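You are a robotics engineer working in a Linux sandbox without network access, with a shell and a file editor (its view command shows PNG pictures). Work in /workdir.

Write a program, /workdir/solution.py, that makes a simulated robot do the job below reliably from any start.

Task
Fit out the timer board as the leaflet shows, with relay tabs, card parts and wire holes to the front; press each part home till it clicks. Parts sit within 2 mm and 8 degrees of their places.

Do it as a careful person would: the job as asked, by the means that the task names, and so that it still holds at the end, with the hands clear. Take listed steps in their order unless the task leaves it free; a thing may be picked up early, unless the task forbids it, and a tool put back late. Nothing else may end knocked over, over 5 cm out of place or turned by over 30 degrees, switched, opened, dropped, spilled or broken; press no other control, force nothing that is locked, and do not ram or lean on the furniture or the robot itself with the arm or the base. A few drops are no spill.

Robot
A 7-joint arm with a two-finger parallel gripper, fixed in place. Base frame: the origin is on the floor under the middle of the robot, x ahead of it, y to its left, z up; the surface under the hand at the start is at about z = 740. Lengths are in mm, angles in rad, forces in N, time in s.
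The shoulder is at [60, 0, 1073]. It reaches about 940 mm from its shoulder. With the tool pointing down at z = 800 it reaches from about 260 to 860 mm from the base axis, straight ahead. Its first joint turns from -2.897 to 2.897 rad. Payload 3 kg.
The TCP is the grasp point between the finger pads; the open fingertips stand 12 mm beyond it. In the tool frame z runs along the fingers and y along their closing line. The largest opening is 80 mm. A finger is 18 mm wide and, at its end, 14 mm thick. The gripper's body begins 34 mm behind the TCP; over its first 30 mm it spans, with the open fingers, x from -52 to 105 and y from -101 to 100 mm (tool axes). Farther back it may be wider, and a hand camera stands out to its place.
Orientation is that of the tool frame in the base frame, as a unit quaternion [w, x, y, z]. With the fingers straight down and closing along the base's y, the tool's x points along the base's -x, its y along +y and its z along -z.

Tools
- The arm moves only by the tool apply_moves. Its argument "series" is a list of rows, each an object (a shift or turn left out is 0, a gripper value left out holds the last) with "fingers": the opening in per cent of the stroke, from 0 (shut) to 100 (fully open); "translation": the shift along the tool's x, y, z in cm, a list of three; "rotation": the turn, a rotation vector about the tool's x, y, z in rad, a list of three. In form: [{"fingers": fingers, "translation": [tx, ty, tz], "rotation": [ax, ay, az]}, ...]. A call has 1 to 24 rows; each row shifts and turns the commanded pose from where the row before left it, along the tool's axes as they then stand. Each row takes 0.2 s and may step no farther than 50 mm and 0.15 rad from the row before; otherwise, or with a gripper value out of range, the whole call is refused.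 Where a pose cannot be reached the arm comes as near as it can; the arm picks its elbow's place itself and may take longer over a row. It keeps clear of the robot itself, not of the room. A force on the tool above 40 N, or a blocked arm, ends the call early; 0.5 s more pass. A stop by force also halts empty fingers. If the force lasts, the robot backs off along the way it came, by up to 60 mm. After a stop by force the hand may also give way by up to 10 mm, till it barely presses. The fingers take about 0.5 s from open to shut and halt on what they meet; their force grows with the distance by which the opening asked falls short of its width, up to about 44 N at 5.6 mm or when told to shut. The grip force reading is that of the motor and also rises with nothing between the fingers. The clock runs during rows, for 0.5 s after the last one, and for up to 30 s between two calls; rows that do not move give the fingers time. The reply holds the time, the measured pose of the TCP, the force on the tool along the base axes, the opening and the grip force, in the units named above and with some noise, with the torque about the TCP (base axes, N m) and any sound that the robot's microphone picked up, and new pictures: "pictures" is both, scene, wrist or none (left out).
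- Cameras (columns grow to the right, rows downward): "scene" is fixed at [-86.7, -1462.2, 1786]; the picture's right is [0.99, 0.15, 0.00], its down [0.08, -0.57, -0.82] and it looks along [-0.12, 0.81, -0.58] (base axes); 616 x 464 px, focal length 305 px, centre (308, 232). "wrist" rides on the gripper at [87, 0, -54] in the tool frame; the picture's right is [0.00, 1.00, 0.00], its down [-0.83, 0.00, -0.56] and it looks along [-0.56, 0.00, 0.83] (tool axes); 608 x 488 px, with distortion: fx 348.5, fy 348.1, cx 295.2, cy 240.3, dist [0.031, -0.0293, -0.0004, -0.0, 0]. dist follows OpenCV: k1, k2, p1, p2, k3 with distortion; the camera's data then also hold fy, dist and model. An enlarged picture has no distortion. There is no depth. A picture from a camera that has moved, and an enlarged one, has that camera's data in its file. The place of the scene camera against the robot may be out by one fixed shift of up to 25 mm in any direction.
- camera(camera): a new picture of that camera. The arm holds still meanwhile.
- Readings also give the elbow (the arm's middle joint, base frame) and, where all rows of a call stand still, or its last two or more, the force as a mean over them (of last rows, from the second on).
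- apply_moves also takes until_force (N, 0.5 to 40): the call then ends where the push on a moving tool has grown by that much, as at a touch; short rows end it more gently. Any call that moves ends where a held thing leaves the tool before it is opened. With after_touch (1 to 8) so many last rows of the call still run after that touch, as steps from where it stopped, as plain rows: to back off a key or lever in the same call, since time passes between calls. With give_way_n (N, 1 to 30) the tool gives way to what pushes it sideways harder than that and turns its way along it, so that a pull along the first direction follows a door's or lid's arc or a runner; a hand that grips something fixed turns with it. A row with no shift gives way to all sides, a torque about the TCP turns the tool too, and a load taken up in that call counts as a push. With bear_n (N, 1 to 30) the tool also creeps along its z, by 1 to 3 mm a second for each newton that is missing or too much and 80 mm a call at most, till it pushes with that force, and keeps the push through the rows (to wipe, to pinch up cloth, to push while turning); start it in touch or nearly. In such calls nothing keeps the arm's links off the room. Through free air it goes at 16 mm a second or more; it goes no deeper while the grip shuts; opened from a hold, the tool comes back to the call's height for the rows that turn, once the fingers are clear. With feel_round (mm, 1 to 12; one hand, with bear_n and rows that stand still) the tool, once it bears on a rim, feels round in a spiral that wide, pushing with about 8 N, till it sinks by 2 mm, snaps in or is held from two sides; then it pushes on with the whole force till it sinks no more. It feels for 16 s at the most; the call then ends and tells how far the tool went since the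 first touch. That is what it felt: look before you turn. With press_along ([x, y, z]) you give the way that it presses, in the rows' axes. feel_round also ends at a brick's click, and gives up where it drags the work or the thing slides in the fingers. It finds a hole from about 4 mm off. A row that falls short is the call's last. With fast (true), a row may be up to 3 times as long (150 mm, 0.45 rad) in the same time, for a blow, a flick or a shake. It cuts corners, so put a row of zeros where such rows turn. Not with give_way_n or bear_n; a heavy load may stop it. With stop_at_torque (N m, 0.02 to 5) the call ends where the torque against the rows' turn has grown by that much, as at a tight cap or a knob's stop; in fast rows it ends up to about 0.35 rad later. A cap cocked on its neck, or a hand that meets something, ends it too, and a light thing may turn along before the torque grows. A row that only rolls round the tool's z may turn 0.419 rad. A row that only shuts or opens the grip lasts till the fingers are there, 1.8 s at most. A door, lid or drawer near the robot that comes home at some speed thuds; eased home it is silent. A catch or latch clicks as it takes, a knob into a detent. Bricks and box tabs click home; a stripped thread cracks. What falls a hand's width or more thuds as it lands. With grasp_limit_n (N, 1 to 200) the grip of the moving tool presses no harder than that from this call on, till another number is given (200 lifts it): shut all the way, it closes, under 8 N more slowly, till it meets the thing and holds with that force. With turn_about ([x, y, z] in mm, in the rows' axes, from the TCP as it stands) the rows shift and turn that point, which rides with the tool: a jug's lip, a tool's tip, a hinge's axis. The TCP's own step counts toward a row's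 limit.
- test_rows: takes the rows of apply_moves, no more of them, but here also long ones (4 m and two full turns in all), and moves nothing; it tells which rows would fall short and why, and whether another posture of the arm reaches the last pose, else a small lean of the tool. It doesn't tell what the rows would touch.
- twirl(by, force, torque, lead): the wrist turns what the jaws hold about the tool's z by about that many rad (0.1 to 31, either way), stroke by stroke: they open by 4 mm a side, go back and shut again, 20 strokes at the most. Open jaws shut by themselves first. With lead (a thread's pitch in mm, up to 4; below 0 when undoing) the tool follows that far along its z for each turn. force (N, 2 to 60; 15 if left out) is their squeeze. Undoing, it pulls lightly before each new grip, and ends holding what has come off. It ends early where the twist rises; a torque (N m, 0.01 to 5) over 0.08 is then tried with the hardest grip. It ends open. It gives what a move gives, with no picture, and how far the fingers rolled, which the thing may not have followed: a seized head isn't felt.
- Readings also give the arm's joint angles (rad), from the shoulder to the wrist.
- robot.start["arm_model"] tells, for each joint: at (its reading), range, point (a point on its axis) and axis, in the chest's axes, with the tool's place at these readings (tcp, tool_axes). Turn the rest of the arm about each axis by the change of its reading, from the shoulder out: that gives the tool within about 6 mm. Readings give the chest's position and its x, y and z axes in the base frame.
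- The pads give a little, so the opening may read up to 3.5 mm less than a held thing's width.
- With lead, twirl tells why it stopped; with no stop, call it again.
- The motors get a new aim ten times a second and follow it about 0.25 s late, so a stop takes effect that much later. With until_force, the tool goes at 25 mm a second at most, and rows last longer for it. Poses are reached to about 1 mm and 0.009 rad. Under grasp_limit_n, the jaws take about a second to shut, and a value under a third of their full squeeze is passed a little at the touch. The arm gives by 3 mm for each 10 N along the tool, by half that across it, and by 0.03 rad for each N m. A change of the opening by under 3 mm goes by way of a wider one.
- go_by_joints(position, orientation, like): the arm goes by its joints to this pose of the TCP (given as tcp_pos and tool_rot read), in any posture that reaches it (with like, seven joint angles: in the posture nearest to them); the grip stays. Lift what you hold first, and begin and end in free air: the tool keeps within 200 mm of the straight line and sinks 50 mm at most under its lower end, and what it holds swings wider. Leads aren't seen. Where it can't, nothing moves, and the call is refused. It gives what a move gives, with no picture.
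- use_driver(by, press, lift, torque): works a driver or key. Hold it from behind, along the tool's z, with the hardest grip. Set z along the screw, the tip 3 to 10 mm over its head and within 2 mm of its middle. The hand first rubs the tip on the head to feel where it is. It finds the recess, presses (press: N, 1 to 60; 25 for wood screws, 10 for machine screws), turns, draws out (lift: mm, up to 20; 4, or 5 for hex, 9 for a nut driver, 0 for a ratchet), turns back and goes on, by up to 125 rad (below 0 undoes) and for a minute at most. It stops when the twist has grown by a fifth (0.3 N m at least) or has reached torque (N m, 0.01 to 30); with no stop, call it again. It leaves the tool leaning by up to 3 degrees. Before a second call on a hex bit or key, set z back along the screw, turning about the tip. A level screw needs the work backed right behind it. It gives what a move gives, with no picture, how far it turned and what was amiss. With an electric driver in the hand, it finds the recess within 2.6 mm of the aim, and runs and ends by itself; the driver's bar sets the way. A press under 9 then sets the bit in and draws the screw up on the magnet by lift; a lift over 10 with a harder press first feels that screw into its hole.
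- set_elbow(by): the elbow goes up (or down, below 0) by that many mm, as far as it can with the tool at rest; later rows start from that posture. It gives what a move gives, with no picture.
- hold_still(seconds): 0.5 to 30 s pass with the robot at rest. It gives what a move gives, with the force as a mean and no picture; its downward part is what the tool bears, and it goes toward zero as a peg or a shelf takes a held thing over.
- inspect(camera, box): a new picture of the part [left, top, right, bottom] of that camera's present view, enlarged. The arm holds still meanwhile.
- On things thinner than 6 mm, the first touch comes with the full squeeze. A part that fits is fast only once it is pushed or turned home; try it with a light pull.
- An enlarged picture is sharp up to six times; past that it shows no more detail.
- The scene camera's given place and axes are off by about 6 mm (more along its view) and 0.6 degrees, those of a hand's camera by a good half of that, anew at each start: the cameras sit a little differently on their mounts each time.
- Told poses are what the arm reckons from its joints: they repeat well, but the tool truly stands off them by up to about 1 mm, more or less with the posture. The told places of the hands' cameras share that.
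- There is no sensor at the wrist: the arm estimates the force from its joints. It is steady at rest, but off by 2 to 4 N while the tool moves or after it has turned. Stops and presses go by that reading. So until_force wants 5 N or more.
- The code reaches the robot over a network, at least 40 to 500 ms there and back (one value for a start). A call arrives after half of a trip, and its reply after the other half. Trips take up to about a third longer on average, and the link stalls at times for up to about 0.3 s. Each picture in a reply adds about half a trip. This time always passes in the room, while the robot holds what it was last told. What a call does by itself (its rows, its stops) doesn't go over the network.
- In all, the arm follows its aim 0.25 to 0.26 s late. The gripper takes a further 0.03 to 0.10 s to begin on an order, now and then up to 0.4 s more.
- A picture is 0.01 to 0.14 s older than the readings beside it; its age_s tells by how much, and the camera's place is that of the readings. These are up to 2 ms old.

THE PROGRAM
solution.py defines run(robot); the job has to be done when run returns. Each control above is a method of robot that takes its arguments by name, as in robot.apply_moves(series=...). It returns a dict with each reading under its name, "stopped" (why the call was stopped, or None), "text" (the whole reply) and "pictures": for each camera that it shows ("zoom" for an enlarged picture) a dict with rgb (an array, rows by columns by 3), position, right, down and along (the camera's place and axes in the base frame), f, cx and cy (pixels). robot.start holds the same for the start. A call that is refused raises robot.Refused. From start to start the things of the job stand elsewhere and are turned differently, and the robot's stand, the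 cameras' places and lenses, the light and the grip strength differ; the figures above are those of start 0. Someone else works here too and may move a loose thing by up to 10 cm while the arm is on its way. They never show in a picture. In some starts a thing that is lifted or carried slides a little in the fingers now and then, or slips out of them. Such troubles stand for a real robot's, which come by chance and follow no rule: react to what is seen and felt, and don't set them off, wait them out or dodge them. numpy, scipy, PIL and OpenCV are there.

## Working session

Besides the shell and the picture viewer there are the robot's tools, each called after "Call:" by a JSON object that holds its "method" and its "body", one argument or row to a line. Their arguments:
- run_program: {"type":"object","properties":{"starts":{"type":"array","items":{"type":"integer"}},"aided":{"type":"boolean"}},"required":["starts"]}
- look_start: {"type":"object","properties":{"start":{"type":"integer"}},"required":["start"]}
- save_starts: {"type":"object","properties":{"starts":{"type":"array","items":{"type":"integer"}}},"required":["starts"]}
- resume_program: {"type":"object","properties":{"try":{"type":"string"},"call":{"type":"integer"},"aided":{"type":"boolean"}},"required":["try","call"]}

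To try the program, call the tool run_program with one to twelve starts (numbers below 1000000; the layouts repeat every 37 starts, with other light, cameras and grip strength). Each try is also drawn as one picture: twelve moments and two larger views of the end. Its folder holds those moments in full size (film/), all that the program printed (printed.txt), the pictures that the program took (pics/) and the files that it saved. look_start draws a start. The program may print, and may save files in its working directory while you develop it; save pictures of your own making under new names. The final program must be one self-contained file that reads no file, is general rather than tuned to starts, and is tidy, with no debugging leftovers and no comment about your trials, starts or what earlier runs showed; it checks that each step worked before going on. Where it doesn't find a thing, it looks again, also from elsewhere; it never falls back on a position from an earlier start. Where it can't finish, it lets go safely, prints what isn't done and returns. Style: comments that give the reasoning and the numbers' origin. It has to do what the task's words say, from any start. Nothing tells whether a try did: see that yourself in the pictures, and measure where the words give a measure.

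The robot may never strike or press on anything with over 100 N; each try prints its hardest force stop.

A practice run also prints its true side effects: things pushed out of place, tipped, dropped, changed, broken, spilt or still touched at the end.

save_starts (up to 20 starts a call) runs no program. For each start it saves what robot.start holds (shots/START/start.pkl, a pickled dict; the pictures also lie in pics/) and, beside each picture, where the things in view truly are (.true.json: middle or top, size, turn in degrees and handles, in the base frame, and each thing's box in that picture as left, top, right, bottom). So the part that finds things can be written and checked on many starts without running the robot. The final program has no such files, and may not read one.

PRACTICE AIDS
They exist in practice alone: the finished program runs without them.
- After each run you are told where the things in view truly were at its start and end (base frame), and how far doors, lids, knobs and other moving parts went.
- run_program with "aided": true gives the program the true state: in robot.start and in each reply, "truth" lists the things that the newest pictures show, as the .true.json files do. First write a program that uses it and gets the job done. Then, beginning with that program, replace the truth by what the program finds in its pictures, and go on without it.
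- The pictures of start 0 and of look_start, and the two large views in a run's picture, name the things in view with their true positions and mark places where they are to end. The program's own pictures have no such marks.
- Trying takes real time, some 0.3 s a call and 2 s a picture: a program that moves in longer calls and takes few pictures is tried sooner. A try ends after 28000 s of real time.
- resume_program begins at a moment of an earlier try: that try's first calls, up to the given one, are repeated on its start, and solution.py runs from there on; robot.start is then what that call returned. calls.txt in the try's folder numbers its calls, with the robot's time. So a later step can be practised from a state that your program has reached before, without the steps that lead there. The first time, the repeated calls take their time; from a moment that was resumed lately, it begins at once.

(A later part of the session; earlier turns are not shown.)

Call:
{"method": "run_program", "body": {
  "starts": [51,52,53,54,55,56,57,58,59,60,61,62]
}}

```text
start 51: the program ran to its end; ended at 852 s after 474 calls; force stops 0; side effects: none; picture: runs/027_start51/film.png
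truly, at the start (base frame, mm): finned heat sink middle [511.0, 158.0, 753.0], turned 159.0 degrees; red display card middle [364.0, 484.0, 770.0], turned -45.0 degrees; purple logic card middle [400.0, 521.0, 770.0], turned -45.0 degrees; cartridge fuse middle [708.0, 168.0, 756.0], turned -45.0 degrees; blue relay middle [315.0, 345.0, 761.0], turned -50.0 degrees; yellow relay middle [412.0, 220.0, 761.0], turned 95.0 degrees; blue relay middle [430.0, 295.0, 761.0], turned -54.0 degrees; medium terminal block middle [673.0, 238.0, 746.0], turned 27.0 degrees; long terminal block middle [687.0, 324.0, 751.0], turned 14.0 degrees; red trackball ball middle [722.0, 13.0, 764.0], turned 60.0 degrees
truly, at the end (base frame, mm): finned heat sink middle [615.0, 303.0, 781.0], turned 135.0 degrees; orange push pin middle [593.0, 325.0, 773.0], turned -89.0 degrees; orange push pin middle [636.0, 282.0, 773.0], turned 165.0 degrees; red display card middle [518.0, 413.0, 785.0], turned -45.0 degrees; purple logic card middle [567.0, 366.0, 785.0], turned -45.0 degrees; cartridge fuse middle [549.0, 239.0, 769.0], turned -45.0 degrees; cartridge fuse middle [575.0, 264.0, 769.0], turned 135.0 degrees; blue relay middle [527.0, 332.0, 781.0], turned -45.0 degrees; yellow relay middle [500.0, 359.0, 781.0], turned -45.0 degrees; blue relay middle [473.0, 385.0, 781.0], turned -45.0 degrees; short terminal block middle [433.0, 349.0, 772.0], turned -45.0 degrees; medium terminal block middle [459.0, 323.0, 772.0], turned -45.0 degrees; long terminal block middle [491.0, 291.0, 772.0], turned -45.0 degrees; leaflet middle [716.0, 486.0, 873.0], turned -44.0 degrees; red trackball ball middle [722.0, 13.0, 764.0], turned 60.0 degrees; small white dish middle [722.0, 13.0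, 750.0], turned 60.0 degrees
push pin: it isn't where it was
All parts are fitted.

start 52: the program ran to its end; ended at 506 s after 173 calls; force stops 0; side effects: none; picture: runs/027_start52/film.png
truly, at the start (base frame, mm): finned heat sink middle [608.0, 217.0, 753.0], turned -168.0 degrees; orange push pin middle [592.0, 560.0, 751.0], turned 8.0 degrees; orange push pin middle [595.0, 397.0, 760.0], turned 61.0 degrees; red display card middle [435.0, 555.0, 770.0], turned -45.0 degrees; purple logic card middle [471.0, 591.0, 770.0], turned -45.0 degrees; cartridge fuse middle [805.0, 265.0, 756.0], turned -45.0 degrees; cartridge fuse middle [779.0, 238.0, 756.0], turned -45.0 degrees; blue relay middle [340.0, 440.0, 761.0], turned -131.0 degrees; yellow relay middle [467.0, 317.0, 761.0], turned -50.0 degrees; blue relay middle [424.0, 390.0, 761.0], turned 47.0 degrees; short terminal block middle [845.0, 238.0, 756.0], turned 142.0 degrees; medium terminal block middle [740.0, 267.0, 756.0], turned 84.0 degrees; long terminal block middle [508.0, 263.0, 751.0], turned -2.0 degrees
truly, at the end (base frame, mm): finned heat sink middle [685.0, 374.0, 781.0], turned 135.0 degrees; orange push pin middle [664.0, 395.0, 773.0], turned -84.0 degrees; orange push pin middle [595.0, 397.0, 760.0], turned 61.0 degrees; red display card middle [435.0, 555.0, 770.0], turned -45.0 degrees; purple logic card middle [471.0, 591.0, 770.0], turned -45.0 degrees; cartridge fuse middle [805.0, 265.0, 756.0], turned -45.0 degrees; cartridge fuse middle [779.0, 238.0, 756.0], turned -45.0 degrees; blue relay middle [340.0, 440.0, 761.0], turned -131.0 degrees; yellow relay middle [467.0, 317.0, 761.0], turned -50.0 degrees; blue relay middle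 [424.0, 390.0, 761.0], turned 47.0 degrees; short terminal block middle [845.0, 238.0, 756.0], turned 142.0 degrees; medium terminal block middle [740.0, 267.0, 756.0], turned 84.0 degrees; long terminal block middle [508.0, 263.0, 751.0], turned -2.0 degrees; leaflet middle [766.0, 577.0, 873.0], turned -45.0 degrees; red trackball ball middle [830.0, 114.0, 764.0], turned 46.0 degrees
Stopped: the push pin couldn't be found, taken or pressed home. Not fitted: push pin, red display card, purple logic card, fuse, fuse, blue relay, yellow relay, blue relay, short terminal block, medium terminal block, long terminal block.

start 53: the program ran to its end; ended at 654 s after 357 calls; force stops 0; side effects: none; picture: runs/027_start53/film.png
truly, at the start (base frame, mm): finned heat sink middle [698.0, 340.0, 753.0], turned 113.0 degrees; orange push pin middle [339.0, 664.0, 751.0], turned -137.0 degrees; orange push pin middle [111.0, 555.0, 751.0], turned -50.0 degrees; red display card middle [258.0, 591.0, 770.0], turned -45.0 degrees; purple logic card middle [294.0, 627.0, 770.0], turned -45.0 degrees; cartridge fuse middle [629.0, 301.0, 756.0], turned -45.0 degrees; cartridge fuse middle [602.0, 274.0, 756.0], turned -45.0 degrees; blue relay middle [225.0, 472.0, 761.0], turned -25.0 degrees; yellow relay middle [392.0, 328.0, 761.0], turned 18.0 degrees; blue relay middle [294.0, 373.0, 761.0], turned -24.0 degrees; short terminal block middle [591.0, 365.0, 751.0], turned -142.0 degrees; long terminal block middle [542.0, 298.0, 754.0], turned -27.0 degrees
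truly, at the end (base frame, mm): finned heat sink middle [508.0, 410.0, 781.0], turned 135.0 degrees; orange push pin middle [487.0, 431.0, 773.0], turned 136.0 degrees; orange push pin middle [530.0, 388.0, 773.0], turned -119.0 degrees; red display card middle [412.0, 520.0, 785.0], turned -45.0 degrees; purple logic card middle [461.0, 472.0, 785.0], turned -45.0 degrees; cartridge fuse middle [443.0, 345.0, 769.0], turned -45.0 degrees; cartridge fuse middle [469.0, 370.0, 769.0], turned -45.0 degrees; blue relay middle [421.0, 438.0, 781.0], turned -45.0 degrees; yellow relay middle [394.0, 465.0, 781.0], turned -45.0 degrees; blue relay middle [367.0, 492.0, 781.0], turned -45.0 degrees; short terminal block middle [327.0, 455.0, 772.0], turned -45.0 degrees; medium terminal block middle [353.0, 429.0, 772.0], turned -45.0 degrees; long terminal block middle [385.0, 397.0, 772.0], turned -45.0 degrees; leaflet middle [577.0, 617.0, 873.0], turned -43.0 degrees; red trackball ball middle [628.0, 135.0, 764.0], turned 44.0 degrees; small white dish middle [628.0, 135.0, 750.0], turned 44.0 degrees
All parts are fitted.

start 54: the program ran to its end; ended at 679 s after 430 calls; force stops 0; side effects: none; picture: runs/027_start54/film.png
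truly, at the start (base frame, mm): finned heat sink middle [441.0, 280.0, 753.0], turned -113.0 degrees; orange push pin middle [369.0, 723.0, 751.0], turned -12.0 degrees; orange push pin middle [360.0, 636.0, 760.0], turned -48.0 degrees; red display card middle [188.0, 732.0, 770.0], turned -45.0 degrees; purple logic card middle [224.0, 768.0, 770.0], turned -45.0 degrees; cartridge fuse middle [558.0, 442.0, 756.0], turned -45.0 degrees; cartridge fuse middle [531.0, 415.0, 756.0], turned -45.0 degrees; blue relay middle [101.0, 606.0, 761.0], turned -166.0 degrees; yellow relay middle [245.0, 474.0, 761.0], turned 73.0 degrees; blue relay middle [145.0, 577.0, 761.0], turned 13.0 degrees; short terminal block middle [319.0, 459.0, 751.0], turned 152.0 degrees; medium terminal block middle [388.0, 344.0, 751.0], turned 62.0 degrees; long terminal block middle [543.0, 521.0, 751.0], turned 120.0 degrees
truly, at the end (base frame, mm): finned heat sink middle [438.0, 551.0, 781.0], turned -45.0 degrees; orange push pin middle [416.0, 572.0, 773.0], turned -106.0 degrees; orange push pin middle [459.0, 530.0, 773.0], turned 178.0 degrees; red display card middle [341.0, 661.0, 785.0], turned -45.0 degrees; purple logic card middle [390.0, 613.0, 785.0], turned -45.0 degrees; cartridge fuse middle [372.0, 486.0, 769.0], turned -45.0 degrees; cartridge fuse middle [398.0, 512.0, 769.0], turned -45.0 degrees; blue relay middle [350.0, 579.0, 781.0], turned -45.0 degrees; yellow relay middle [323.0, 606.0, 781.0], turned -45.0 degrees; blue relay middle [296.0, 633.0, 781.0], turned -45.0 degrees; short terminal block middle [257.0, 596.0, 772.0], turned -45.0 degrees; medium terminal block middle [282.0, 571.0, 772.0], turned -45.0 degrees; long terminal block middle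 [315.0, 538.0, 772.0], turned -45.0 degrees; leaflet middle [548.0, 724.0, 873.0], turned -45.0 degrees
blue relay: the arm stopped on its way (stopped in row 10: the held thing left the tool; the commanded pose is now the measured one)
All parts are fitted.

start 55: the program ran to its end; ended at 695 s after 420 calls; force stops 0; side effects: none; picture: runs/027_start55/film.png
truly, at the start (base frame, mm): finned heat sink middle [591.0, 128.0, 753.0], turned 34.0 degrees; red display card middle [435.0, 484.0, 770.0], turned -45.0 degrees; purple logic card middle [471.0, 521.0, 770.0], turned -45.0 degrees; cartridge fuse middle [805.0, 194.0, 756.0], turned -45.0 degrees; cartridge fuse middle [779.0, 168.0, 756.0], turned -45.0 degrees; blue relay middle [409.0, 289.0, 761.0], turned -67.0 degrees; yellow relay middle [512.0, 185.0, 761.0], turned 161.0 degrees; blue relay middle [482.0, 253.0, 761.0], turned -75.0 degrees; short terminal block middle [836.0, 88.0, 751.0], turned 52.0 degrees; medium terminal block middle [647.0, 70.0, 751.0], turned -175.0 degrees; long terminal block middle [682.0, 163.0, 751.0], turned -89.0 degrees; red trackball ball middle [797.0, 23.0, 764.0], turned 27.0 degrees; small white dish middle [797.0, 23.0, 750.0], turned 27.0 degrees
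truly, at the end (base frame, mm): finned heat sink middle [685.0, 304.0, 781.0], turned -45.0 degrees; orange push pin middle [706.0, 282.0, 773.0], turned 150.0 degrees; orange push pin middle [664.0, 325.0, 773.0], turned 150.0 degrees; red display card middle [589.0, 413.0, 785.0], turned -45.0 degrees; purple logic card middle [638.0, 366.0, 785.0], turned -45.0 degrees; cartridge fuse middle [620.0, 238.0, 769.0], turned -45.0 degrees; cartridge fuse middle [646.0, 263.0, 769.0], turned -45.0 degrees; blue relay middle [597.0, 332.0, 781.0], turned -45.0 degrees; yellow relay middle [571.0, 358.0, 781.0], turned -45.0 degrees; blue relay middle [544.0, 385.0, 781.0], turned -45.0 degrees; short terminal block middle [504.0, 349.0, 772.0], turned -45.0 degrees; medium terminal block middle [530.0, 323.0, 772.0], turned -45.0 degrees; long terminal block middle [562.0, 291.0, 772.0], turned -45.0 degrees; leaflet middle [728.0, 521.0, 873.0], turned -48.0 degrees; red trackball ball middle [797.0, 23.0, 764.0], turned 27.0 degrees; small white dish middle [797.0, 23.0, 750.0], turned 27.0 degrees
All parts are fitted.

start 56: the program ran to its end; ended at 869 s after 436 calls; force stops 0; side effects: none; picture: runs/027_start56/film.png
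truly, at the start (base frame, mm): finned heat sink middle [563.0, 255.0, 753.0], turned -77.0 degrees; orange push pin middle [392.0, 511.0, 747.0], turned 37.0 degrees; orange push pin middle [459.0, 526.0, 751.0], turned -100.0 degrees; red display card middle [400.0, 591.0, 770.0], turned -45.0 degrees; purple logic card middle [436.0, 627.0, 770.0], turned -45.0 degrees; cartridge fuse middle [770.0, 301.0, 756.0], turned -45.0 degrees; cartridge fuse middle [743.0, 274.0, 756.0], turned -45.0 degrees; blue relay middle [386.0, 422.0, 761.0], turned -27.0 degrees; yellow relay middle [518.0, 352.0, 761.0], turned 59.0 degrees; blue relay middle [484.0, 321.0, 761.0], turned -56.0 degrees; short terminal block middle [692.0, 437.0, 751.0], turned 9.0 degrees; medium terminal block middle [854.0, 285.0, 751.0], turned -93.0 degrees; long terminal block middle [674.0, 355.0, 758.0], turned -123.0 degrees; leaflet middle [714.0, 616.0, 873.0], turned -42.0 degrees
truly, at the end (base frame, mm): finned heat sink middle [650.0, 410.0, 781.0], turned 135.0 degrees; orange push pin middle [671.0, 388.0, 773.0], turned 60.0 degrees; orange push pin middle [629.0, 431.0, 773.0], turned 120.0 degrees; red display card middle [553.0, 520.0, 785.0], turned -45.0 degrees; purple logic card middle [602.0, 472.0, 785.0], turned -45.0 degrees; cartridge fuse middle [585.0, 345.0, 769.0], turned -45.0 degrees; cartridge fuse middle [610.0, 370.0, 769.0], turned 135.0 degrees; blue relay middle [508.0, 492.0, 781.0], turned -45.0 degrees; yellow relay middle [535.0, 465.0, 781.0], turned -45.0 degrees; blue relay middle [562.0, 438.0, 781.0], turned -45.0 degrees; short terminal block middle [469.0, 455.0, 772.0], turned -45.0 degrees; medium terminal block middle [494.0, 429.0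, 772.0], turned -45.0 degrees; long terminal block middle [527.0, 397.0, 772.0], turned -45.0 degrees; leaflet middle [714.0, 616.0, 873.0], turned -42.0 degrees; red trackball ball middle [781.0, 140.0, 764.0], turned 38.0 degrees
All parts are fitted.

start 57: the program ran to its end; ended at 711 s after 343 calls; force stops 0; side effects: none; picture: runs/027_start57/film.png
truly, at the start (base frame, mm): finned heat sink middle [532.0, 268.0, 753.0], turned 155.0 degrees; orange push pin middle [585.0, 545.0, 751.0], turned -67.0 degrees; orange push pin middle [425.0, 510.0, 751.0], turned -35.0 degrees; red display card middle [400.0, 591.0, 770.0], turned -45.0 degrees; purple logic card middle [436.0, 627.0, 770.0], turned -45.0 degrees; cartridge fuse middle [770.0, 301.0, 756.0], turned -45.0 degrees; cartridge fuse middle [743.0, 274.0, 756.0], turned -45.0 degrees; blue relay middle [317.0, 450.0, 761.0], turned -135.0 degrees; yellow relay middle [473.0, 331.0, 761.0], turned 11.0 degrees; blue relay middle [450.0, 415.0, 761.0], turned -50.0 degrees; short terminal block middle [662.0, 135.0, 751.0], turned 136.0 degrees; medium terminal block middle [841.0, 339.0, 751.0], turned -131.0 degrees; long terminal block middle [602.0, 220.0, 751.0], turned -21.0 degrees
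truly, at the end (base frame, mm): finned heat sink middle [650.0, 409.0, 781.0], turned 135.0 degrees; orange push pin middle [629.0, 431.0, 773.0], turned -151.0 degrees; orange push pin middle [671.0, 388.0, 773.0], turned 28.0 degrees; red display card middle [553.0, 519.0, 785.0], turned -45.0 degrees; purple logic card middle [602.0, 472.0, 785.0], turned -45.0 degrees; cartridge fuse middle [585.0, 344.0, 769.0], turned -45.0 degrees; cartridge fuse middle [611.0, 370.0, 769.0], turned -45.0 degrees; blue relay middle [562.0, 438.0, 781.0], turned -45.0 degrees; yellow relay middle [535.0, 465.0, 781.0], turned -45.0 degrees; blue relay middle [508.0, 491.0, 781.0], turned -45.0 degrees; short terminal block middle [469.0, 455.0, 772.0], turned -45.0 degrees; medium terminal block middle [494.0, 429.0, 772.0], turned -45.0 degrees; long terminal block middle [527.0, 397.0, 772.0], turned -45.0 degrees; leaflet middle [721.0, 602.0, 873.0], turned -47.0 degrees; red trackball ball middle [766.0, 141.0, 764.0], turned 53.0 degrees; small white dish middle [766.0, 141.0, 750.0], turned 53.0 degrees
heat sink: it isn't where it was
All parts are fitted.

start 58: the program ran to its end; ended at 607 s after 371 calls; force stops 0; side effects: none; picture: runs/027_start58/film.png
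truly, at the start (base frame, mm): finned heat sink middle [543.0, 230.0, 753.0], turned 122.0 degrees; orange push pin middle [519.0, 436.0, 760.0], turned 57.0 degrees; red display card middle [329.0, 661.0, 770.0], turned -45.0 degrees; purple logic card middle [365.0, 697.0, 770.0], turned -45.0 degrees; cartridge fuse middle [699.0, 371.0, 756.0], turned -45.0 degrees; cartridge fuse middle [672.0, 344.0, 756.0], turned -45.0 degrees; blue relay middle [384.0, 415.0, 761.0], turned -28.0 degrees; yellow relay middle [464.0, 307.0, 761.0], turned -72.0 degrees; blue relay middle [319.0, 515.0, 761.0], turned -51.0 degrees; short terminal block middle [633.0, 527.0, 751.0], turned 116.0 degrees; medium terminal block middle [601.0, 363.0, 751.0], turned 50.0 degrees; long terminal block middle [733.0, 405.0, 751.0], turned -109.0 degrees; red trackball ball middle [678.0, 177.0, 764.0], turned 53.0 degrees; small white dish middle [678.0, 177.0, 750.0], turned 53.0 degrees
truly, at the end (base frame, mm): finned heat sink middle [579.0, 480.0, 781.0], turned 135.0 degrees; orange push pin middle [558.0, 501.0, 773.0], turned -32.0 degrees; orange push pin middle [600.0, 459.0, 773.0], turned -121.0 degrees; red display card middle [483.0, 590.0, 785.0], turned -45.0 degrees; purple logic card middle [531.0, 543.0, 785.0], turned -45.0 degrees; cartridge fuse middle [514.0, 415.0, 769.0], turned 135.0 degrees; cartridge fuse middle [539.0, 441.0, 769.0], turned -45.0 degrees; blue relay middle [492.0, 508.0, 781.0], turned -45.0 degrees; yellow relay middle [465.0, 535.0, 781.0], turned -45.0 degrees; blue relay middle [438.0, 562.0, 781.0], turned -45.0 degrees; short terminal block middle [398.0, 525.0, 772.0], turned -45.0 degrees; medium terminal block middle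 [424.0, 500.0, 772.0], turned -45.0 degrees; long terminal block middle [456.0, 467.0, 772.0], turned -45.0 degrees; leaflet middle [671.0, 667.0, 873.0], turned -45.0 degrees
All parts are fitted.

start 59: the program ran to its end; ended at 561 s after 322 calls; force stops 0; side effects: none; picture: runs/027_start59/film.png
truly, at the start (base frame, mm): finned heat sink middle [553.0, 298.0, 753.0], turned 131.0 degrees; orange push pin middle [434.0, 729.0, 751.0], turned -137.0 degrees; orange push pin middle [330.0, 477.0, 751.0], turned -151.0 degrees; red display card middle [400.0, 591.0, 770.0], turned -45.0 degrees; purple logic card middle [436.0, 627.0, 770.0], turned -45.0 degrees; cartridge fuse middle [770.0, 301.0, 756.0], turned -45.0 degrees; cartridge fuse middle [743.0, 274.0, 756.0], turned -45.0 degrees; blue relay middle [395.0, 442.0, 761.0], turned 139.0 degrees; yellow relay middle [503.0, 269.0, 761.0], turned 20.0 degrees; blue relay middle [430.0, 499.0, 761.0], turned -65.0 degrees; short terminal block middle [602.0, 201.0, 751.0], turned -177.0 degrees; medium terminal block middle [649.0, 131.0, 751.0], turned 32.0 degrees; long terminal block middle [659.0, 329.0, 757.0], turned 20.0 degrees
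truly, at the end (base frame, mm): finned heat sink middle [650.0, 410.0, 781.0], turned 135.0 degrees; orange push pin middle [671.0, 388.0, 773.0], turned -123.0 degrees; orange push pin middle [629.0, 431.0, 773.0], turned -21.0 degrees; red display card middle [554.0, 520.0, 785.0], turned -45.0 degrees; purple logic card middle [602.0, 472.0, 785.0], turned -45.0 degrees; cartridge fuse middle [585.0, 344.0, 769.0], turned 135.0 degrees; cartridge fuse middle [610.0, 370.0, 769.0], turned 135.0 degrees; blue relay middle [562.0, 438.0, 781.0], turned -45.0 degrees; yellow relay middle [535.0, 465.0, 781.0], turned -45.0 degrees; blue relay middle [508.0, 491.0, 781.0], turned -45.0 degrees; short terminal block middle [469.0, 455.0, 772.0], turned -45.0 degrees; medium terminal block middle [494.0, 429.0, 772.0], turned -45.0 degrees; long terminal block middle [527.0, 397.0, 772.0], turned -45.0 degrees; leaflet middle [719.0, 566.0, 873.0], turned -43.0 degrees; red trackball ball middle [740.0, 125.0, 764.0], turned 46.0 degrees; small white dish middle [740.0, 125.0, 750.0], turned 46.0 degrees
All parts are fitted.

start 60: the program ran to its end; ended at 676 s after 355 calls; force stops 0; side effects: none; picture: runs/027_start60/film.png
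truly, at the start (base frame, mm): finned heat sink middle [592.0, 148.0, 753.0], turned 81.0 degrees; orange push pin middle [337.0, 369.0, 751.0], turned 110.0 degrees; orange push pin middle [378.0, 496.0, 756.0], turned 99.0 degrees; red display card middle [435.0, 484.0, 770.0], turned -45.0 degrees; purple logic card middle [471.0, 521.0, 770.0], turned -45.0 degrees; blue relay middle [377.0, 340.0, 761.0], turned -13.0 degrees; yellow relay middle [512.0, 188.0, 761.0], turned 30.0 degrees; blue relay middle [425.0, 305.0, 761.0], turned -59.0 degrees; short terminal block middle [780.0, 265.0, 751.0], turned -151.0 degrees; medium terminal block middle [668.0, 149.0, 746.0], turned -140.0 degrees; long terminal block middle [482.0, 246.0, 751.0], turned 172.0 degrees
truly, at the end (base frame, mm): finned heat sink middle [685.0, 304.0, 781.0], turned -45.0 degrees; orange push pin middle [664.0, 325.0, 773.0], turned -89.0 degrees; orange push pin middle [706.0, 282.0, 773.0], turned 101.0 degrees; red display card middle [589.0, 413.0, 785.0], turned -45.0 degrees; purple logic card middle [637.0, 366.0, 785.0], turned -45.0 degrees; cartridge fuse middle [620.0, 238.0, 769.0], turned -45.0 degrees; cartridge fuse middle [645.0, 264.0, 769.0], turned -45.0 degrees; blue relay middle [598.0, 332.0, 781.0], turned -45.0 degrees; yellow relay middle [571.0, 359.0, 781.0], turned -45.0 degrees; blue relay middle [544.0, 385.0, 781.0], turned -45.0 degrees; short terminal block middle [504.0, 349.0, 772.0], turned -45.0 degrees; medium terminal block middle [530.0, 323.0, 772.0], turned -45.0 degrees; long terminal block middle [562.0, 291.0, 772.0], turned -45.0 degrees; leaflet middle [774.0, 491.0, 873.0], turned -45.0 degrees; red trackball ball middle [813.0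, 39.0, 764.0], turned 52.0 degrees; small white dish middle [813.0, 39.0, 750.0], turned 52.0 degrees
All parts are fitted.

start 61: the program ran to its end; ended at 1104 s after 536 calls; force stops 1, the hardest at 40 N; side effects: none; picture: runs/027_start61/film.png
truly, at the start (base frame, mm): finned heat sink middle [537.0, 243.0, 753.0], turned 27.0 degrees; red display card middle [364.0, 626.0, 770.0], turned -45.0 degrees; purple logic card middle [400.0, 662.0, 770.0], turned -45.0 degrees; cartridge fuse middle [735.0, 336.0, 756.0], turned -45.0 degrees; cartridge fuse middle [708.0, 309.0, 756.0], turned -45.0 degrees; blue relay middle [336.0, 423.0, 761.0], turned 8.0 degrees; yellow relay middle [437.0, 378.0, 761.0], turned -127.0 degrees; blue relay middle [380.0, 399.0, 761.0], turned -40.0 degrees; short terminal block middle [486.0, 283.0, 751.0], turned 178.0 degrees; medium terminal block middle [521.0, 307.0, 751.0], turned 89.0 degrees; long terminal block middle [681.0, 428.0, 757.0], turned 40.0 degrees; red trackball ball middle [736.0, 177.0, 764.0], turned 52.0 degrees; small white dish middle [736.0, 177.0, 750.0], turned 52.0 degrees
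truly, at the end (base frame, mm): finned heat sink middle [614.0, 445.0, 781.0], turned 135.0 degrees; orange push pin middle [636.0, 424.0, 773.0], turned -58.0 degrees; orange push pin middle [593.0, 466.0, 773.0], turned -65.0 degrees; red display card middle [518.0, 555.0, 785.0], turned -45.0 degrees; purple logic card middle [567.0, 507.0, 785.0], turned -45.0 degrees; cartridge fuse middle [550.0, 379.0, 769.0], turned -45.0 degrees; cartridge fuse middle [575.0, 405.0, 769.0], turned 135.0 degrees; blue relay middle [527.0, 473.0, 781.0], turned -45.0 degrees; yellow relay middle [500.0, 500.0, 781.0], turned -45.0 degrees; blue relay middle [473.0, 527.0, 781.0], turned -46.0 degrees; short terminal block middle [433.0, 490.0, 772.0], turned -45.0 degrees; medium terminal block middle [459.0, 465.0, 772.0], turned -45.0 degrees; long terminal block middle [491.0, 432.0, 772.0], turned -46.0 degrees; leaflet middle [775.0, 567.0, 873.0], turned -46.0 degrees; red trackball ball middle [736.0, 177.0, 764.0], turned 52.0 degrees; small white dish middle [736.0, 177.0, 750.0], turned 52.0 degrees
push pin: it isn't where it was
push pin: the fingers didn't close on it squarely
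fuse: no click, 5.7 mm short
fuse: no click, 5.6 mm short
fuse: it doesn't click home
All parts are fitted.

start 62: the program ran to its end; ended at 658 s after 406 calls; force stops 0; side effects: none; picture: runs/027_start62/film.png
truly, at the start (base frame, mm): finned heat sink middle [559.0, 100.0, 753.0], turned -1.0 degrees; orange push pin middle [432.0, 390.0, 760.0], turned -11.0 degrees; red display card middle [294.0, 555.0, 770.0], turned -45.0 degrees; purple logic card middle [330.0, 591.0, 770.0], turned -45.0 degrees; cartridge fuse middle [664.0, 265.0, 756.0], turned -45.0 degrees; cartridge fuse middle [637.0, 238.0, 756.0], turned -45.0 degrees; blue relay middle [211.0, 429.0, 761.0], turned 8.0 degrees; yellow relay middle [406.0, 325.0, 761.0], turned 49.0 degrees; blue relay middle [310.0, 349.0, 761.0], turned -22.0 degrees; short terminal block middle [580.0, 272.0, 751.0], turned 141.0 degrees; medium terminal block middle [440.0, 214.0, 751.0], turned -49.0 degrees; long terminal block middle [614.0, 377.0, 754.0], turned -163.0 degrees; red trackball ball middle [695.0, 119.0, 764.0], turned 50.0 degrees; small white dish middle [695.0, 119.0, 750.0], turned 50.0 degrees
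truly, at the end (base frame, mm): finned heat sink middle [544.0, 374.0, 781.0], turned 135.0 degrees; orange push pin middle [523.0, 395.0, 773.0], turned -100.0 degrees; orange push pin middle [565.0, 353.0, 773.0], turned 30.0 degrees; red display card middle [447.0, 484.0, 785.0], turned -45.0 degrees; purple logic card middle [496.0, 437.0, 785.0], turned -45.0 degrees; cartridge fuse middle [479.0, 309.0, 769.0], turned 135.0 degrees; cartridge fuse middle [504.0, 335.0, 769.0], turned -45.0 degrees; blue relay middle [456.0, 402.0, 781.0], turned -45.0 degrees; yellow relay middle [429.0, 429.0, 781.0], turned -46.0 degrees; blue relay middle [402.0, 456.0, 781.0], turned -45.0 degrees; short terminal block middle [363.0, 419.0, 772.0], turned -45.0 degrees; medium terminal block middle [388.0, 394.0, 772.0], turned -45.0 degrees; long terminal block middle [421.0, 361.0, 772.0], turned -45.0 degrees; leaflet middle [629.0, 562.0, 873.0], turned -47.0 degrees
All parts are fitted.
```

View /workdir/runs/027_start61/film.png

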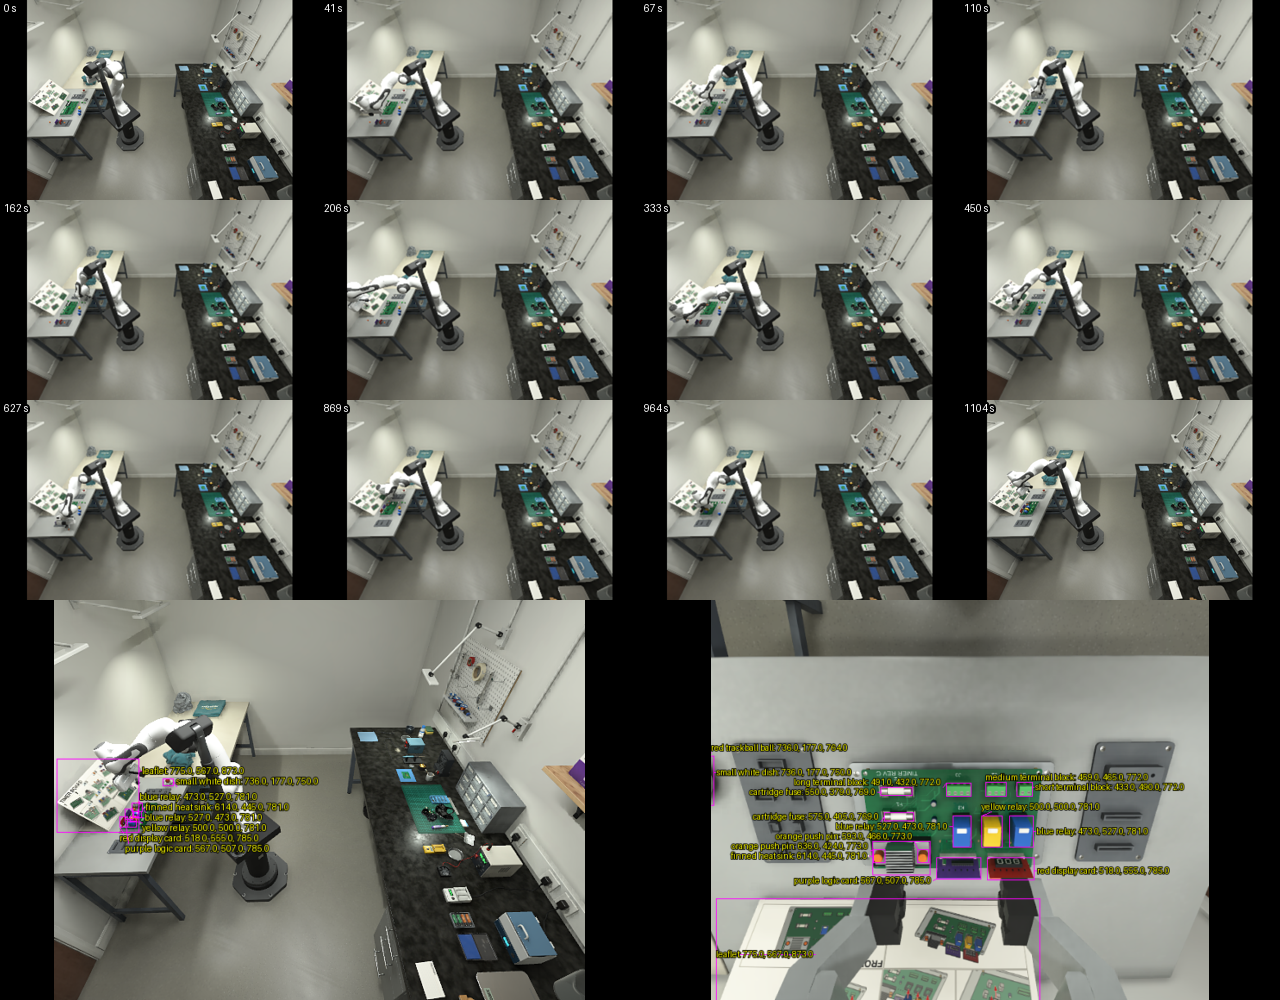

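View /workdir/runs/027_start52/film.png

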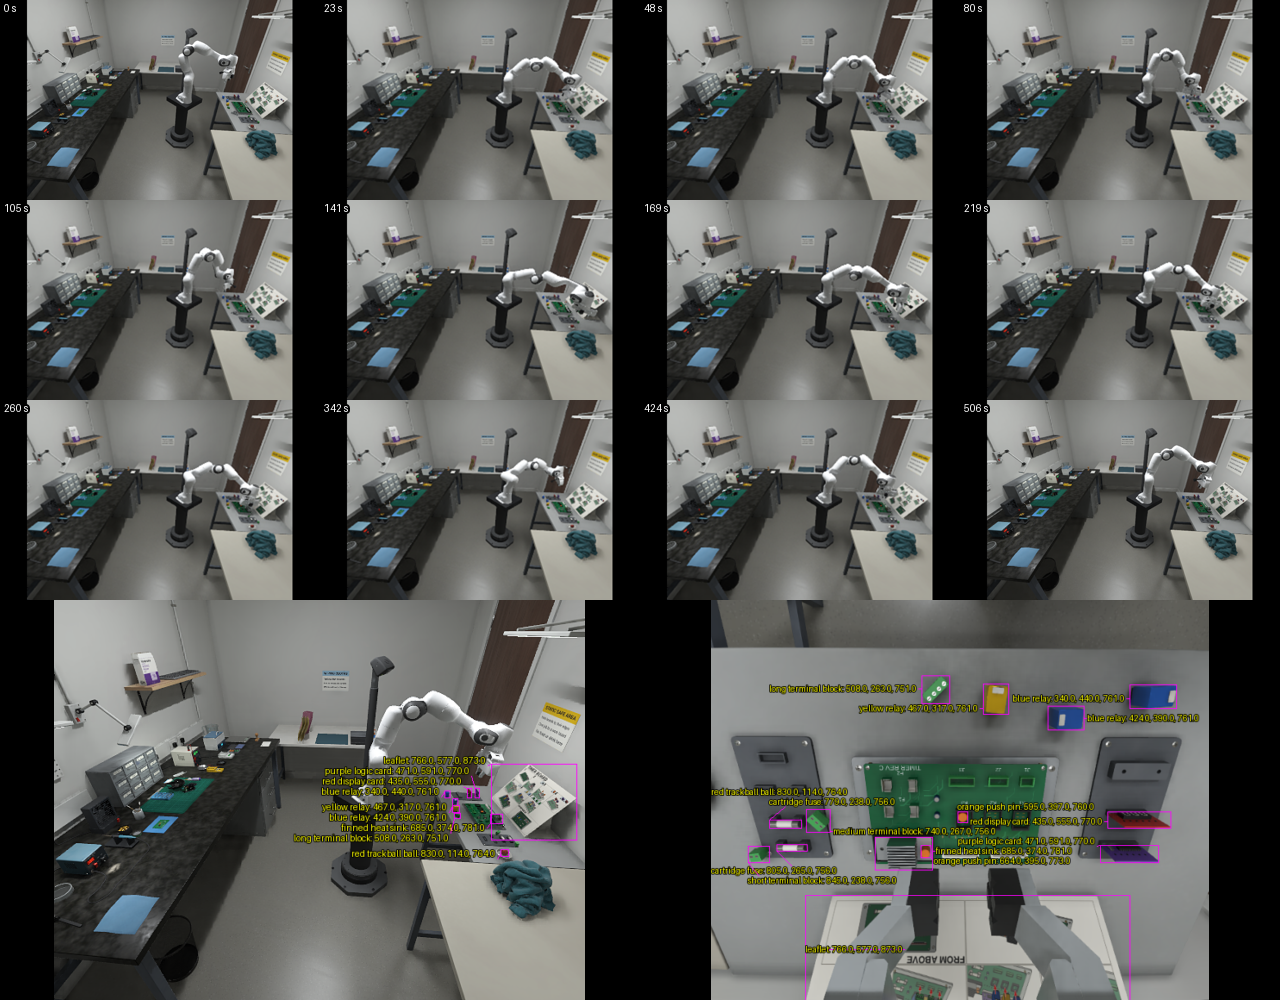

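```bash
cd /workdir; ls runs/027_start61 runs/027_start61/pics | head -30; ls runs/027_start61/pics | wc -l; cat dev/pics.py | head -30; grep -n -i -E "snap|force" runs/027_start61/calls.txt | head -5; head -5 runs/027_start61/calls.txt | cut -c1-300
```

```text
runs/027_start61:
calls.txt
film
film.png
pics
printed.txt
solution.py

runs/027_start61/pics:
000_scene.json
000_scene.png
000_wrist.json
000_wrist.png
001_wrist.json
001_wrist.png
002_wrist.json
002_wrist.png
004_wrist.json
004_wrist.png
005_wrist.json
005_wrist.png
007_wrist.json
007_wrist.png
009_wrist.json
009_wrist.png
010_wrist.json
010_wrist.png
012_wrist.json
012_wrist.png
013_wrist.json
278
exec(open('dev/load.py').read())
run=sys.argv[1]; L=pickle.load(open(f'runs/{run}/log.pkl','rb')); ims=[]
want=[]
for a in sys.argv[2:]:
    if '-' in a: x,y=map(int,a.split('-')); want+=range(x,y+1)
    else: want.append(int(a))
for i in want:
    for p in L[i][2]['pictures'].values(): ims.append((cv2.imdecode(p['rgb'],1),f"{i} {L[i][2]['tag']}"))
montage(ims,'/tmp/m.jpg',cols=min(4 if len(ims)>6 else 3,len(ims)),w=400 if len(ims)>6 else 520)
1 4.8 s apply_moves
2 9.9 s apply_moves
3 12.5 s apply_moves
4 15.3 s apply_moves
5 20.9 s apply_moves
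```

```bash
cd /workdir && ls -lt dev tmp | head -90; ls runs | grep -E "start(15|52)$"; ls runs | wc -l; ls *.md *.txt 2>/dev/null
```

```text
tmp:
total 3628
drwxr-xr-x 2 agent agent   4096 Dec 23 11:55 src_027
drwxr-xr-x 2 agent agent   4096 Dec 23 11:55 src_026
drwxr-xr-x 2 agent agent   4096 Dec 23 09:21 src_024
drwxr-xr-x 2 agent agent   4096 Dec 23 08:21 src_024a
drwxr-xr-x 2 agent agent   4096 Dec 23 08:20 src_023
drwxr-xr-x 2 agent agent   4096 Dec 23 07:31 rt
drwxr-xr-x 2 agent agent   4096 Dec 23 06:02 src_020
drwxr-xr-x 2 agent agent   4096 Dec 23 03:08 src_017
drwxr-xr-x 2 agent agent   4096 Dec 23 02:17 src_012
-rw-r--r-- 1 agent agent   2076 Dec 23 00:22 p1.txt
-rw-r--r-- 1 agent agent   1459 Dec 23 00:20 p0.txt
-rw-r--r-- 1 agent agent 200276 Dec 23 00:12 a.jpg
-rw-r--r-- 1 agent agent   1013 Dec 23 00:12 v.py
-rw-r--r-- 1 agent agent  37972 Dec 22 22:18 a.png
-rw-r--r-- 1 agent agent   1237 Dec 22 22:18 tab.py
-rw-r--r-- 1 agent agent 159621 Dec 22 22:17 c.jpg
-rw-r--r-- 1 agent agent 151745 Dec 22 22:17 b.jpg
-rw-r--r-- 1 agent agent    216 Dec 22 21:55 cal0.npy
-rw-r--r-- 1 agent agent 120435 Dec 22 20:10 m36.jpg
-rw-r--r-- 1 agent agent 744232 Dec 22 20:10 m27.jpg
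-rw-r--r-- 1 agent agent 707792 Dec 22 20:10 m18.jpg
-rw-r--r-- 1 agent agent 745394 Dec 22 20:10 m9.jpg
-rw-r--r-- 1 agent agent 771024 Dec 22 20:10 m0.jpg
-rw-r--r-- 1 agent agent    827 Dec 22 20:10 mont.py

dev:
total 164
-rw-r--r-- 1 agent agent 3816 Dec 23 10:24 trace.py
-rw-r--r-- 1 agent agent 1383 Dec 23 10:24 near.py
-rw-r--r-- 1 agent agent 2629 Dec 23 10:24 rt.py
-rw-r--r-- 1 agent agent  505 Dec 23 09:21 hide.py
-rw-r--r-- 1 agent agent 3409 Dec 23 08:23 load.py
-rw-r--r-- 1 agent agent  862 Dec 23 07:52 drop.py
-rw-r--r-- 1 agent agent 1169 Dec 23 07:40 handtest.py
-rw-r--r-- 1 agent agent 3158 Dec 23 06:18 mc.py
-rw-r--r-- 1 agent agent 1323 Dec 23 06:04 spots.py
-rw-r--r-- 1 agent agent  913 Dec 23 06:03 rtdiff.py
-rw-r--r-- 1 agent agent 1520 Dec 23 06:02 cases.py
-rw-r--r-- 1 agent agent  563 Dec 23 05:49 multi.py
-rw-r--r-- 1 agent agent  599 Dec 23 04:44 sum.py
-rw-r--r-- 1 agent agent  547 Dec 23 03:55 snaps.py
-rw-r--r-- 1 agent agent  772 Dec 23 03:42 moves.py
-rw-r--r-- 1 agent agent  389 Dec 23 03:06 hand.py
-rw-r--r-- 1 agent agent 3863 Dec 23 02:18 plantest.py
-rw-r--r-- 1 agent agent 2074 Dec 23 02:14 why.py
-rw-r--r-- 1 agent agent  836 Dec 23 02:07 exp3.py
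-rw-r--r-- 1 agent agent  712 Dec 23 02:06 stuck.py
-rw-r--r-- 1 agent agent  553 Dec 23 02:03 mm.py
-rw-r--r-- 1 agent agent 1051 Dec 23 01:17 show.py
-rw-r--r-- 1 agent agent 1386 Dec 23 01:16 rectest.py
-rw-r--r-- 1 agent agent  448 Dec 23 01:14 pics.py
-rw-r--r-- 1 agent agent  602 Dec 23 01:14 calls.py
-rw-r--r-- 1 agent agent 1069 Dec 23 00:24 why2.py
-rw-r--r-- 1 agent agent  295 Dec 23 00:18 sub.py
-rw-r--r-- 1 agent agent 1115 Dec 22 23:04 exp2.py
-rw-r--r-- 1 agent agent 4689 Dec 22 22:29 exp1.py
-rw-r--r-- 1 agent agent 1877 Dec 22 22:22 collect.py
-rw-r--r-- 1 agent agent  736 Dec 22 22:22 rec.py
-rw-r--r-- 1 agent agent 1195 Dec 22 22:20 t1.py
-rw-r--r-- 1 agent agent 1002 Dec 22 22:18 d3.py
-rw-r--r-- 1 agent agent 3035 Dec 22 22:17 d2.py
-rw-r--r-- 1 agent agent 1790 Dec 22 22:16 d1.py
-rw-r--r-- 1 agent agent 3541 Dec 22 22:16 dimfit.py
-rw-r--r-- 1 agent agent 1746 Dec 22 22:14 ortho.py
-rw-r--r-- 1 agent agent 3143 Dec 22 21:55 ba.py
-rw-r--r-- 1 agent agent  882 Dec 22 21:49 sheet.py
-rw-r--r-- 1 agent agent 2538 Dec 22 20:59 base.py
011_start15
012_start15
017_start15
027_start52
131
```

```bash
cd /workdir && cat dev/exp3.py dev/stuck.py; ls runs | sed 's/_.*//' | uniq -c | tr '\n' ' '; echo; for r in $(ls runs | grep -E "^01[3-6]"); do echo == $r; cat runs/$r/printed.txt | cut -c1-170 | head -24; done
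```

```text
np.set_printoptions(suppress=True,precision=1)
def run(robot):
    B=np.array([[-0.0016742479462331056, 0.9999985984459251, 0.0, 655.8657099366781], [-0.9999985984459251, -0.0016742479462331062, 0.0, -149.804307253409], [0.0, 0.0, 1.0, 739.4135201468788], [0.0, 0.0, 0.0, 1.0]]); arm=Arm(robot); arm.opening=0
    def rep(tag): print(tag,carry(inv(B),arm.tool[:3,3]),arm.force@B[:3,:3],arm.gap,arm.sounds,arm.reply['stopped'] or '')
    def pic(): robot.inspect(camera='wrist',box=[170,250,420,450])
    z=carry(inv(B),arm.tool[:3,3])[2]
    def go(x,y,dz=0):
        arm.follow(arm.line(arm.aim,B@pose((x,y,z+dz),tool_rotation(np.pi/2)),3),rest=2); rep((x,y))
    pic(); go(-55,-31)
    for x in (-70,-85,-100,-108,-112,-116,-120,-124,-128):
        go(x,-31)
        if x<-105: pic()
    go(-128,-31,8); pic(); go(-128,-31,25); pic()
src=open('dev/plantest.py').read().split("if __name__")[0]; exec(src)
K=5
im=np.full((220*K,300*K,3),255,np.uint8)
def px(p): return np.int32(np.c_[(p[:,0]+150)*K,(110-p[:,1])*K])
for s in BOARD:
    if s.opaque: cv2.polylines(im,[cv2.convexHull(px(s.corners))],True,(0,0,0),1)
for s in range(37):
    sc=any_scene(s)
    for p in sc.parts:
        q=carry(inv(sc.board),p.middle)
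        if abs(q[0])<135 and abs(q[1])<85:
            print(s,'real' if hasattr(sc,'real') else '',p.kind.name,desc(sc,p.frame))
            if p.kind is PIN:
                c=tuple(px(q[None])[0]); cv2.circle(im,c,int(6.5*K),(0,120,255),2); cv2.putText(im,str(s),(c[0]-10,c[1]+5),0,0.6,(255,0,0),2)
cv2.imwrite('/tmp/m.jpg',im)
      1 002       1 004       1 005       1 006       4 007       1 008       1 009       2 010       6 011      12 012       1 013       1 014       1 015      10 016      12 017      12 018      12 019      10 020       1 021       1 022      10 023      12 024       2 025       4 026      12 027 
== 013_start1
['stopped', 'text', 'clock', 'tcp_pos', 'tool_rot', 'force', 'mean force', 'torque', 'finger_gap', 'grip_force', 'joint angles', 'elbow', "joints allow a turn about the t
start [0. 0. 0.] [0.  1.4 0.4] [  0.  80. 190.] 11.8 35.8 None None
2 [-0.1 -0.1  0.1] [ 0.6  2.  -3.6] [110. 190. 150.] 11.8 35.8 None None
4 [-0.2 -1.1  0. ] [ 0.8  2.5 -8.4] [130.  80.  90.] 11.8 35.9 None None
6 [ 0.2 -0.7  0.1] [ -1.7  -2.4 -16.7] [ 30.  80. 100.] 11.8 35.8 None None
8 [ 0.1 -0.7  0.1] [ -1.7  -0.9 -21.4] [-30.  40.  40.] 11.8 36.1 None None
10 [-0.2 -0.8  0.2] [ -0.1   1.  -25.3] [-20.  40.  10.] 11.8 36.4 None None
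12 [-0.2 -0.8  1. ] [ -0.5  -0.5 -27.8] [ 10. 130.  30.] 11.8 36.3 None None
14 [-0.3 -0.6  3.3] [ -0.9  -1.6 -28.2] [ 110.   90. -140.] 11.2 35.4 None None
16 [-0.4 -0.8  5. ] [ -2.    0.3 -27.8] [ -20.  -10. -250.] 11.2 35.9 None None
18 [ 4.8  2.9 25.8] [-0.6 -0.1  1.7] [ 110. -170.   80.] 0.0 25.2 None stopped in row 4: the held thing left the tool; the commanded pose is now the measured one
hold [ 4.4  2.6 25. ] [-0.8 -0.7 -0.6] [ -80. -150.  100.] 0.0 25.6 None None
hold [ 4.4  2.6 25. ] [-0.9 -0.3 -0.6] [-30. -30.  80.] 0.0 25.2 None None
hold [ 4.4  2.6 25. ] [-0.5 -0.1 -0.3] [-70. -70. 130.] 0.0 25.8 None None
== 014_start1
x p [ 1.5 -0.7  0.2] r [-0.1 -0.1  0.1] F [-7.   2.1  0.4] T [  0. -14. -11.] 11.8 36.1  
x p [ 3.8 -1.  -0.1] r [-0.1 -0.1  0.1] F [-7.   1.5  1.8] T [ -7. -14.   2.] 11.8 35.9  
x p [ 4.2 -1.  -0.1] r [-0.1 -0.3 -0.3] F [-13.9   0.6   0.6] T [ -4.  -5. -30.] 11.8 35.9  
x p [ 4.4 -1.1  0. ] r [ 0.  -0.6 -0.7] F [-24.5   2.2   0.7] T [  3.  -7. -42.] 11.8 35.7  
x p [ 4.8 -0.9  0. ] r [ 0.  -0.9 -1.1] F [-33.2   4.4   3.8] T [  6. -22. -61.] 11.5 36.1  
-x p [ 4.7 -1.   0.1] r [-0.  -0.8 -0.7] F [-25.    1.4   1.8] T [ -0. -13. -48.] 11.8 35.9  
-x p [ 4.4 -1.1  0.1] r [ 0.  -0.5 -0.3] F [-14.    1.3   0.3] T [  6. -15. -17.] 11.8 35.8  
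-x p [ 4.2 -1.1  0.1] r [-0.1 -0.1 -0. ] F [-3.3  0.3  0.2] T [  4. -27.  10.] 11.8 35.6  
-x p [ 3.7 -0.9  0.2] r [-0.   0.1  0.1] F [ 3.1  0.2 -0.9] T [17. -7. 16.] 11.8 35.6  
-x p [ 1.3 -0.8  0.2] r [-0.1  0.3  0.1] F [ 9.2 -0.5 -1.4] T [18. -4.  5.] 11.8 36.4  
twist p [1.3 0.3 0.2] r [0.  0.4 8.5] F [ 6.   1.2 -1. ] T [ 18. -12.   2.] 11.5 36.0  
twist p [1.9 1.3 0.1] r [-0.4  0.3 17.1] F [ 7.2  4.1 -1.6] T [  5. -20. -13.] 11.8 36.2  
twist p [2.3 2.9 0.1] r [-0.4  0.3 25.5] F [ 9.6  3.6 -3. ] T [-6.  3.  4.] 11.8 35.9  
twist p [1.8 2.1 0.2] r [-0.3  0.4 17. ] F [ 6.6  3.8 -0.7] T [  9.  -0. -11.] 11.8 36.1  
twist p [ 1.1  1.3 -0. ] r [-0.   0.2  8.5] F [ 6.7  2.8 -1. ] T [ 15.  -7. -13.] 11.8 35.8  
twist p [0.2 0.3 0.1] r [ 0.  -0.1  0.1] F [ 3.5  1.3 -0.6] T [ 23. -17.  -1.] 11.8 36.6  
pitch p [ 1.2 -0.2  0.6] r [-0.3 -5.4  0.1] F [ 0.1  1.7 -0.8] T [13.  4.  2.] 11.8 36.3  
pitch p [ 2.7 -0.5  1.1] r [  0.1 -11.4  -0.1] F [-2.   1.8  0.6] T [  8. -11.   5.] 11.8 36.1  
pitch p [ 3.7 -0.8  1.3] r [  0.  -16.7  -0.1] F [-1.9  1.5  1.4] T [29. 18. 12.] 11.5 35.9  
pitch p [ 4.7 -0.8  0.9] r [  0.3 -22.3  -0.2] F [-2.8  1.1  0.2] T [14. 29.  6.] 11.5 35.9  
pitch p [ 3.9 -0.6  0.7] r [  0.2 -17.3  -0.1] F [-0.1 -2.4  0.9] T [ -6. -21.  -3.] 11.5 36.0  
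pitch p [ 2.9 -0.5  0.2] r [  0.  -11.7  -0.1] F [ 1.5  0.7 -0.4] T [  8. -22.  10.] 11.5 36.1  
pitch p [ 1.6 -0.4 -0. ] r [-0.2 -5.7 -0.1] F [ 1.4 -0.7 -0. ] T [ 10. -30.   9.] 11.5 36.1  
pitch p [ 0.4 -0.3 -0.6] r [ 0.   0.3 -0.1] F [ 5.9  1.6 -3.4] T [ 19. -22.  -6.] 11.8 36.1  
== 015_start8
(-55, -31) [-53.9 -31.8  34.4] [ 3.6 -2.1  1. ] 11.7  
(-70, -31) [-63.8 -31.4  34.6] [16.5 -0.2 -0.4] 11.7  
(-85, -31) [-79.  -31.2  34.4] [16.2 -0.4 -0.7] 11.7  
(-100, -31) [-94.  -31.   34.5] [16.2 -0.1 -0.1] 11.7  
(-108, -31) [-102.   -31.1   34.4] [16.6 -1.  -0.3] 11.7  
(-112, -31) [-107.1  -31.4   34.4] [12.7 -0.5  0.1] 11.7  
(-116, -31) [-111.5  -31.5   34.4] [12.8  0.6  0.1] 11.7  
(-120, -31) [-115.8  -31.4   34.5] [11.4  0.5 -0.9] 11.7  
(-124, -31) [-123.8  -30.9   34.4] [ 0.6 -0.4 -0.1] 11.7  
(-128, -31) [-128.5  -31.2   34.2] [ 0.8 -0.1 -0.8] 11.7  
(-128, -31) [-128.2  -31.2   42.9] [ 1.4 -0.6 -1.1] 11.7  
(-128, -31) [-128.4  -31.2   59.4] [-0.  -0.1 -1.4] 11.7  
== 016_start1
heat sink: it isn't where it was
All parts are fitted.
== 016_start17
All parts are fitted.
== 016_start18
heat sink: it isn't where it was
All parts are fitted.
== 016_start21
push pin: the hand met something on its way down
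All parts are fitted.
== 016_start25
All parts are fitted.
== 016_start33
All parts are fitted.
== 016_start4
All parts are fitted.
== 016_start5
All parts are fitted.
== 016_start6
All parts are fitted.
== 016_start8
All parts are fitted.
```

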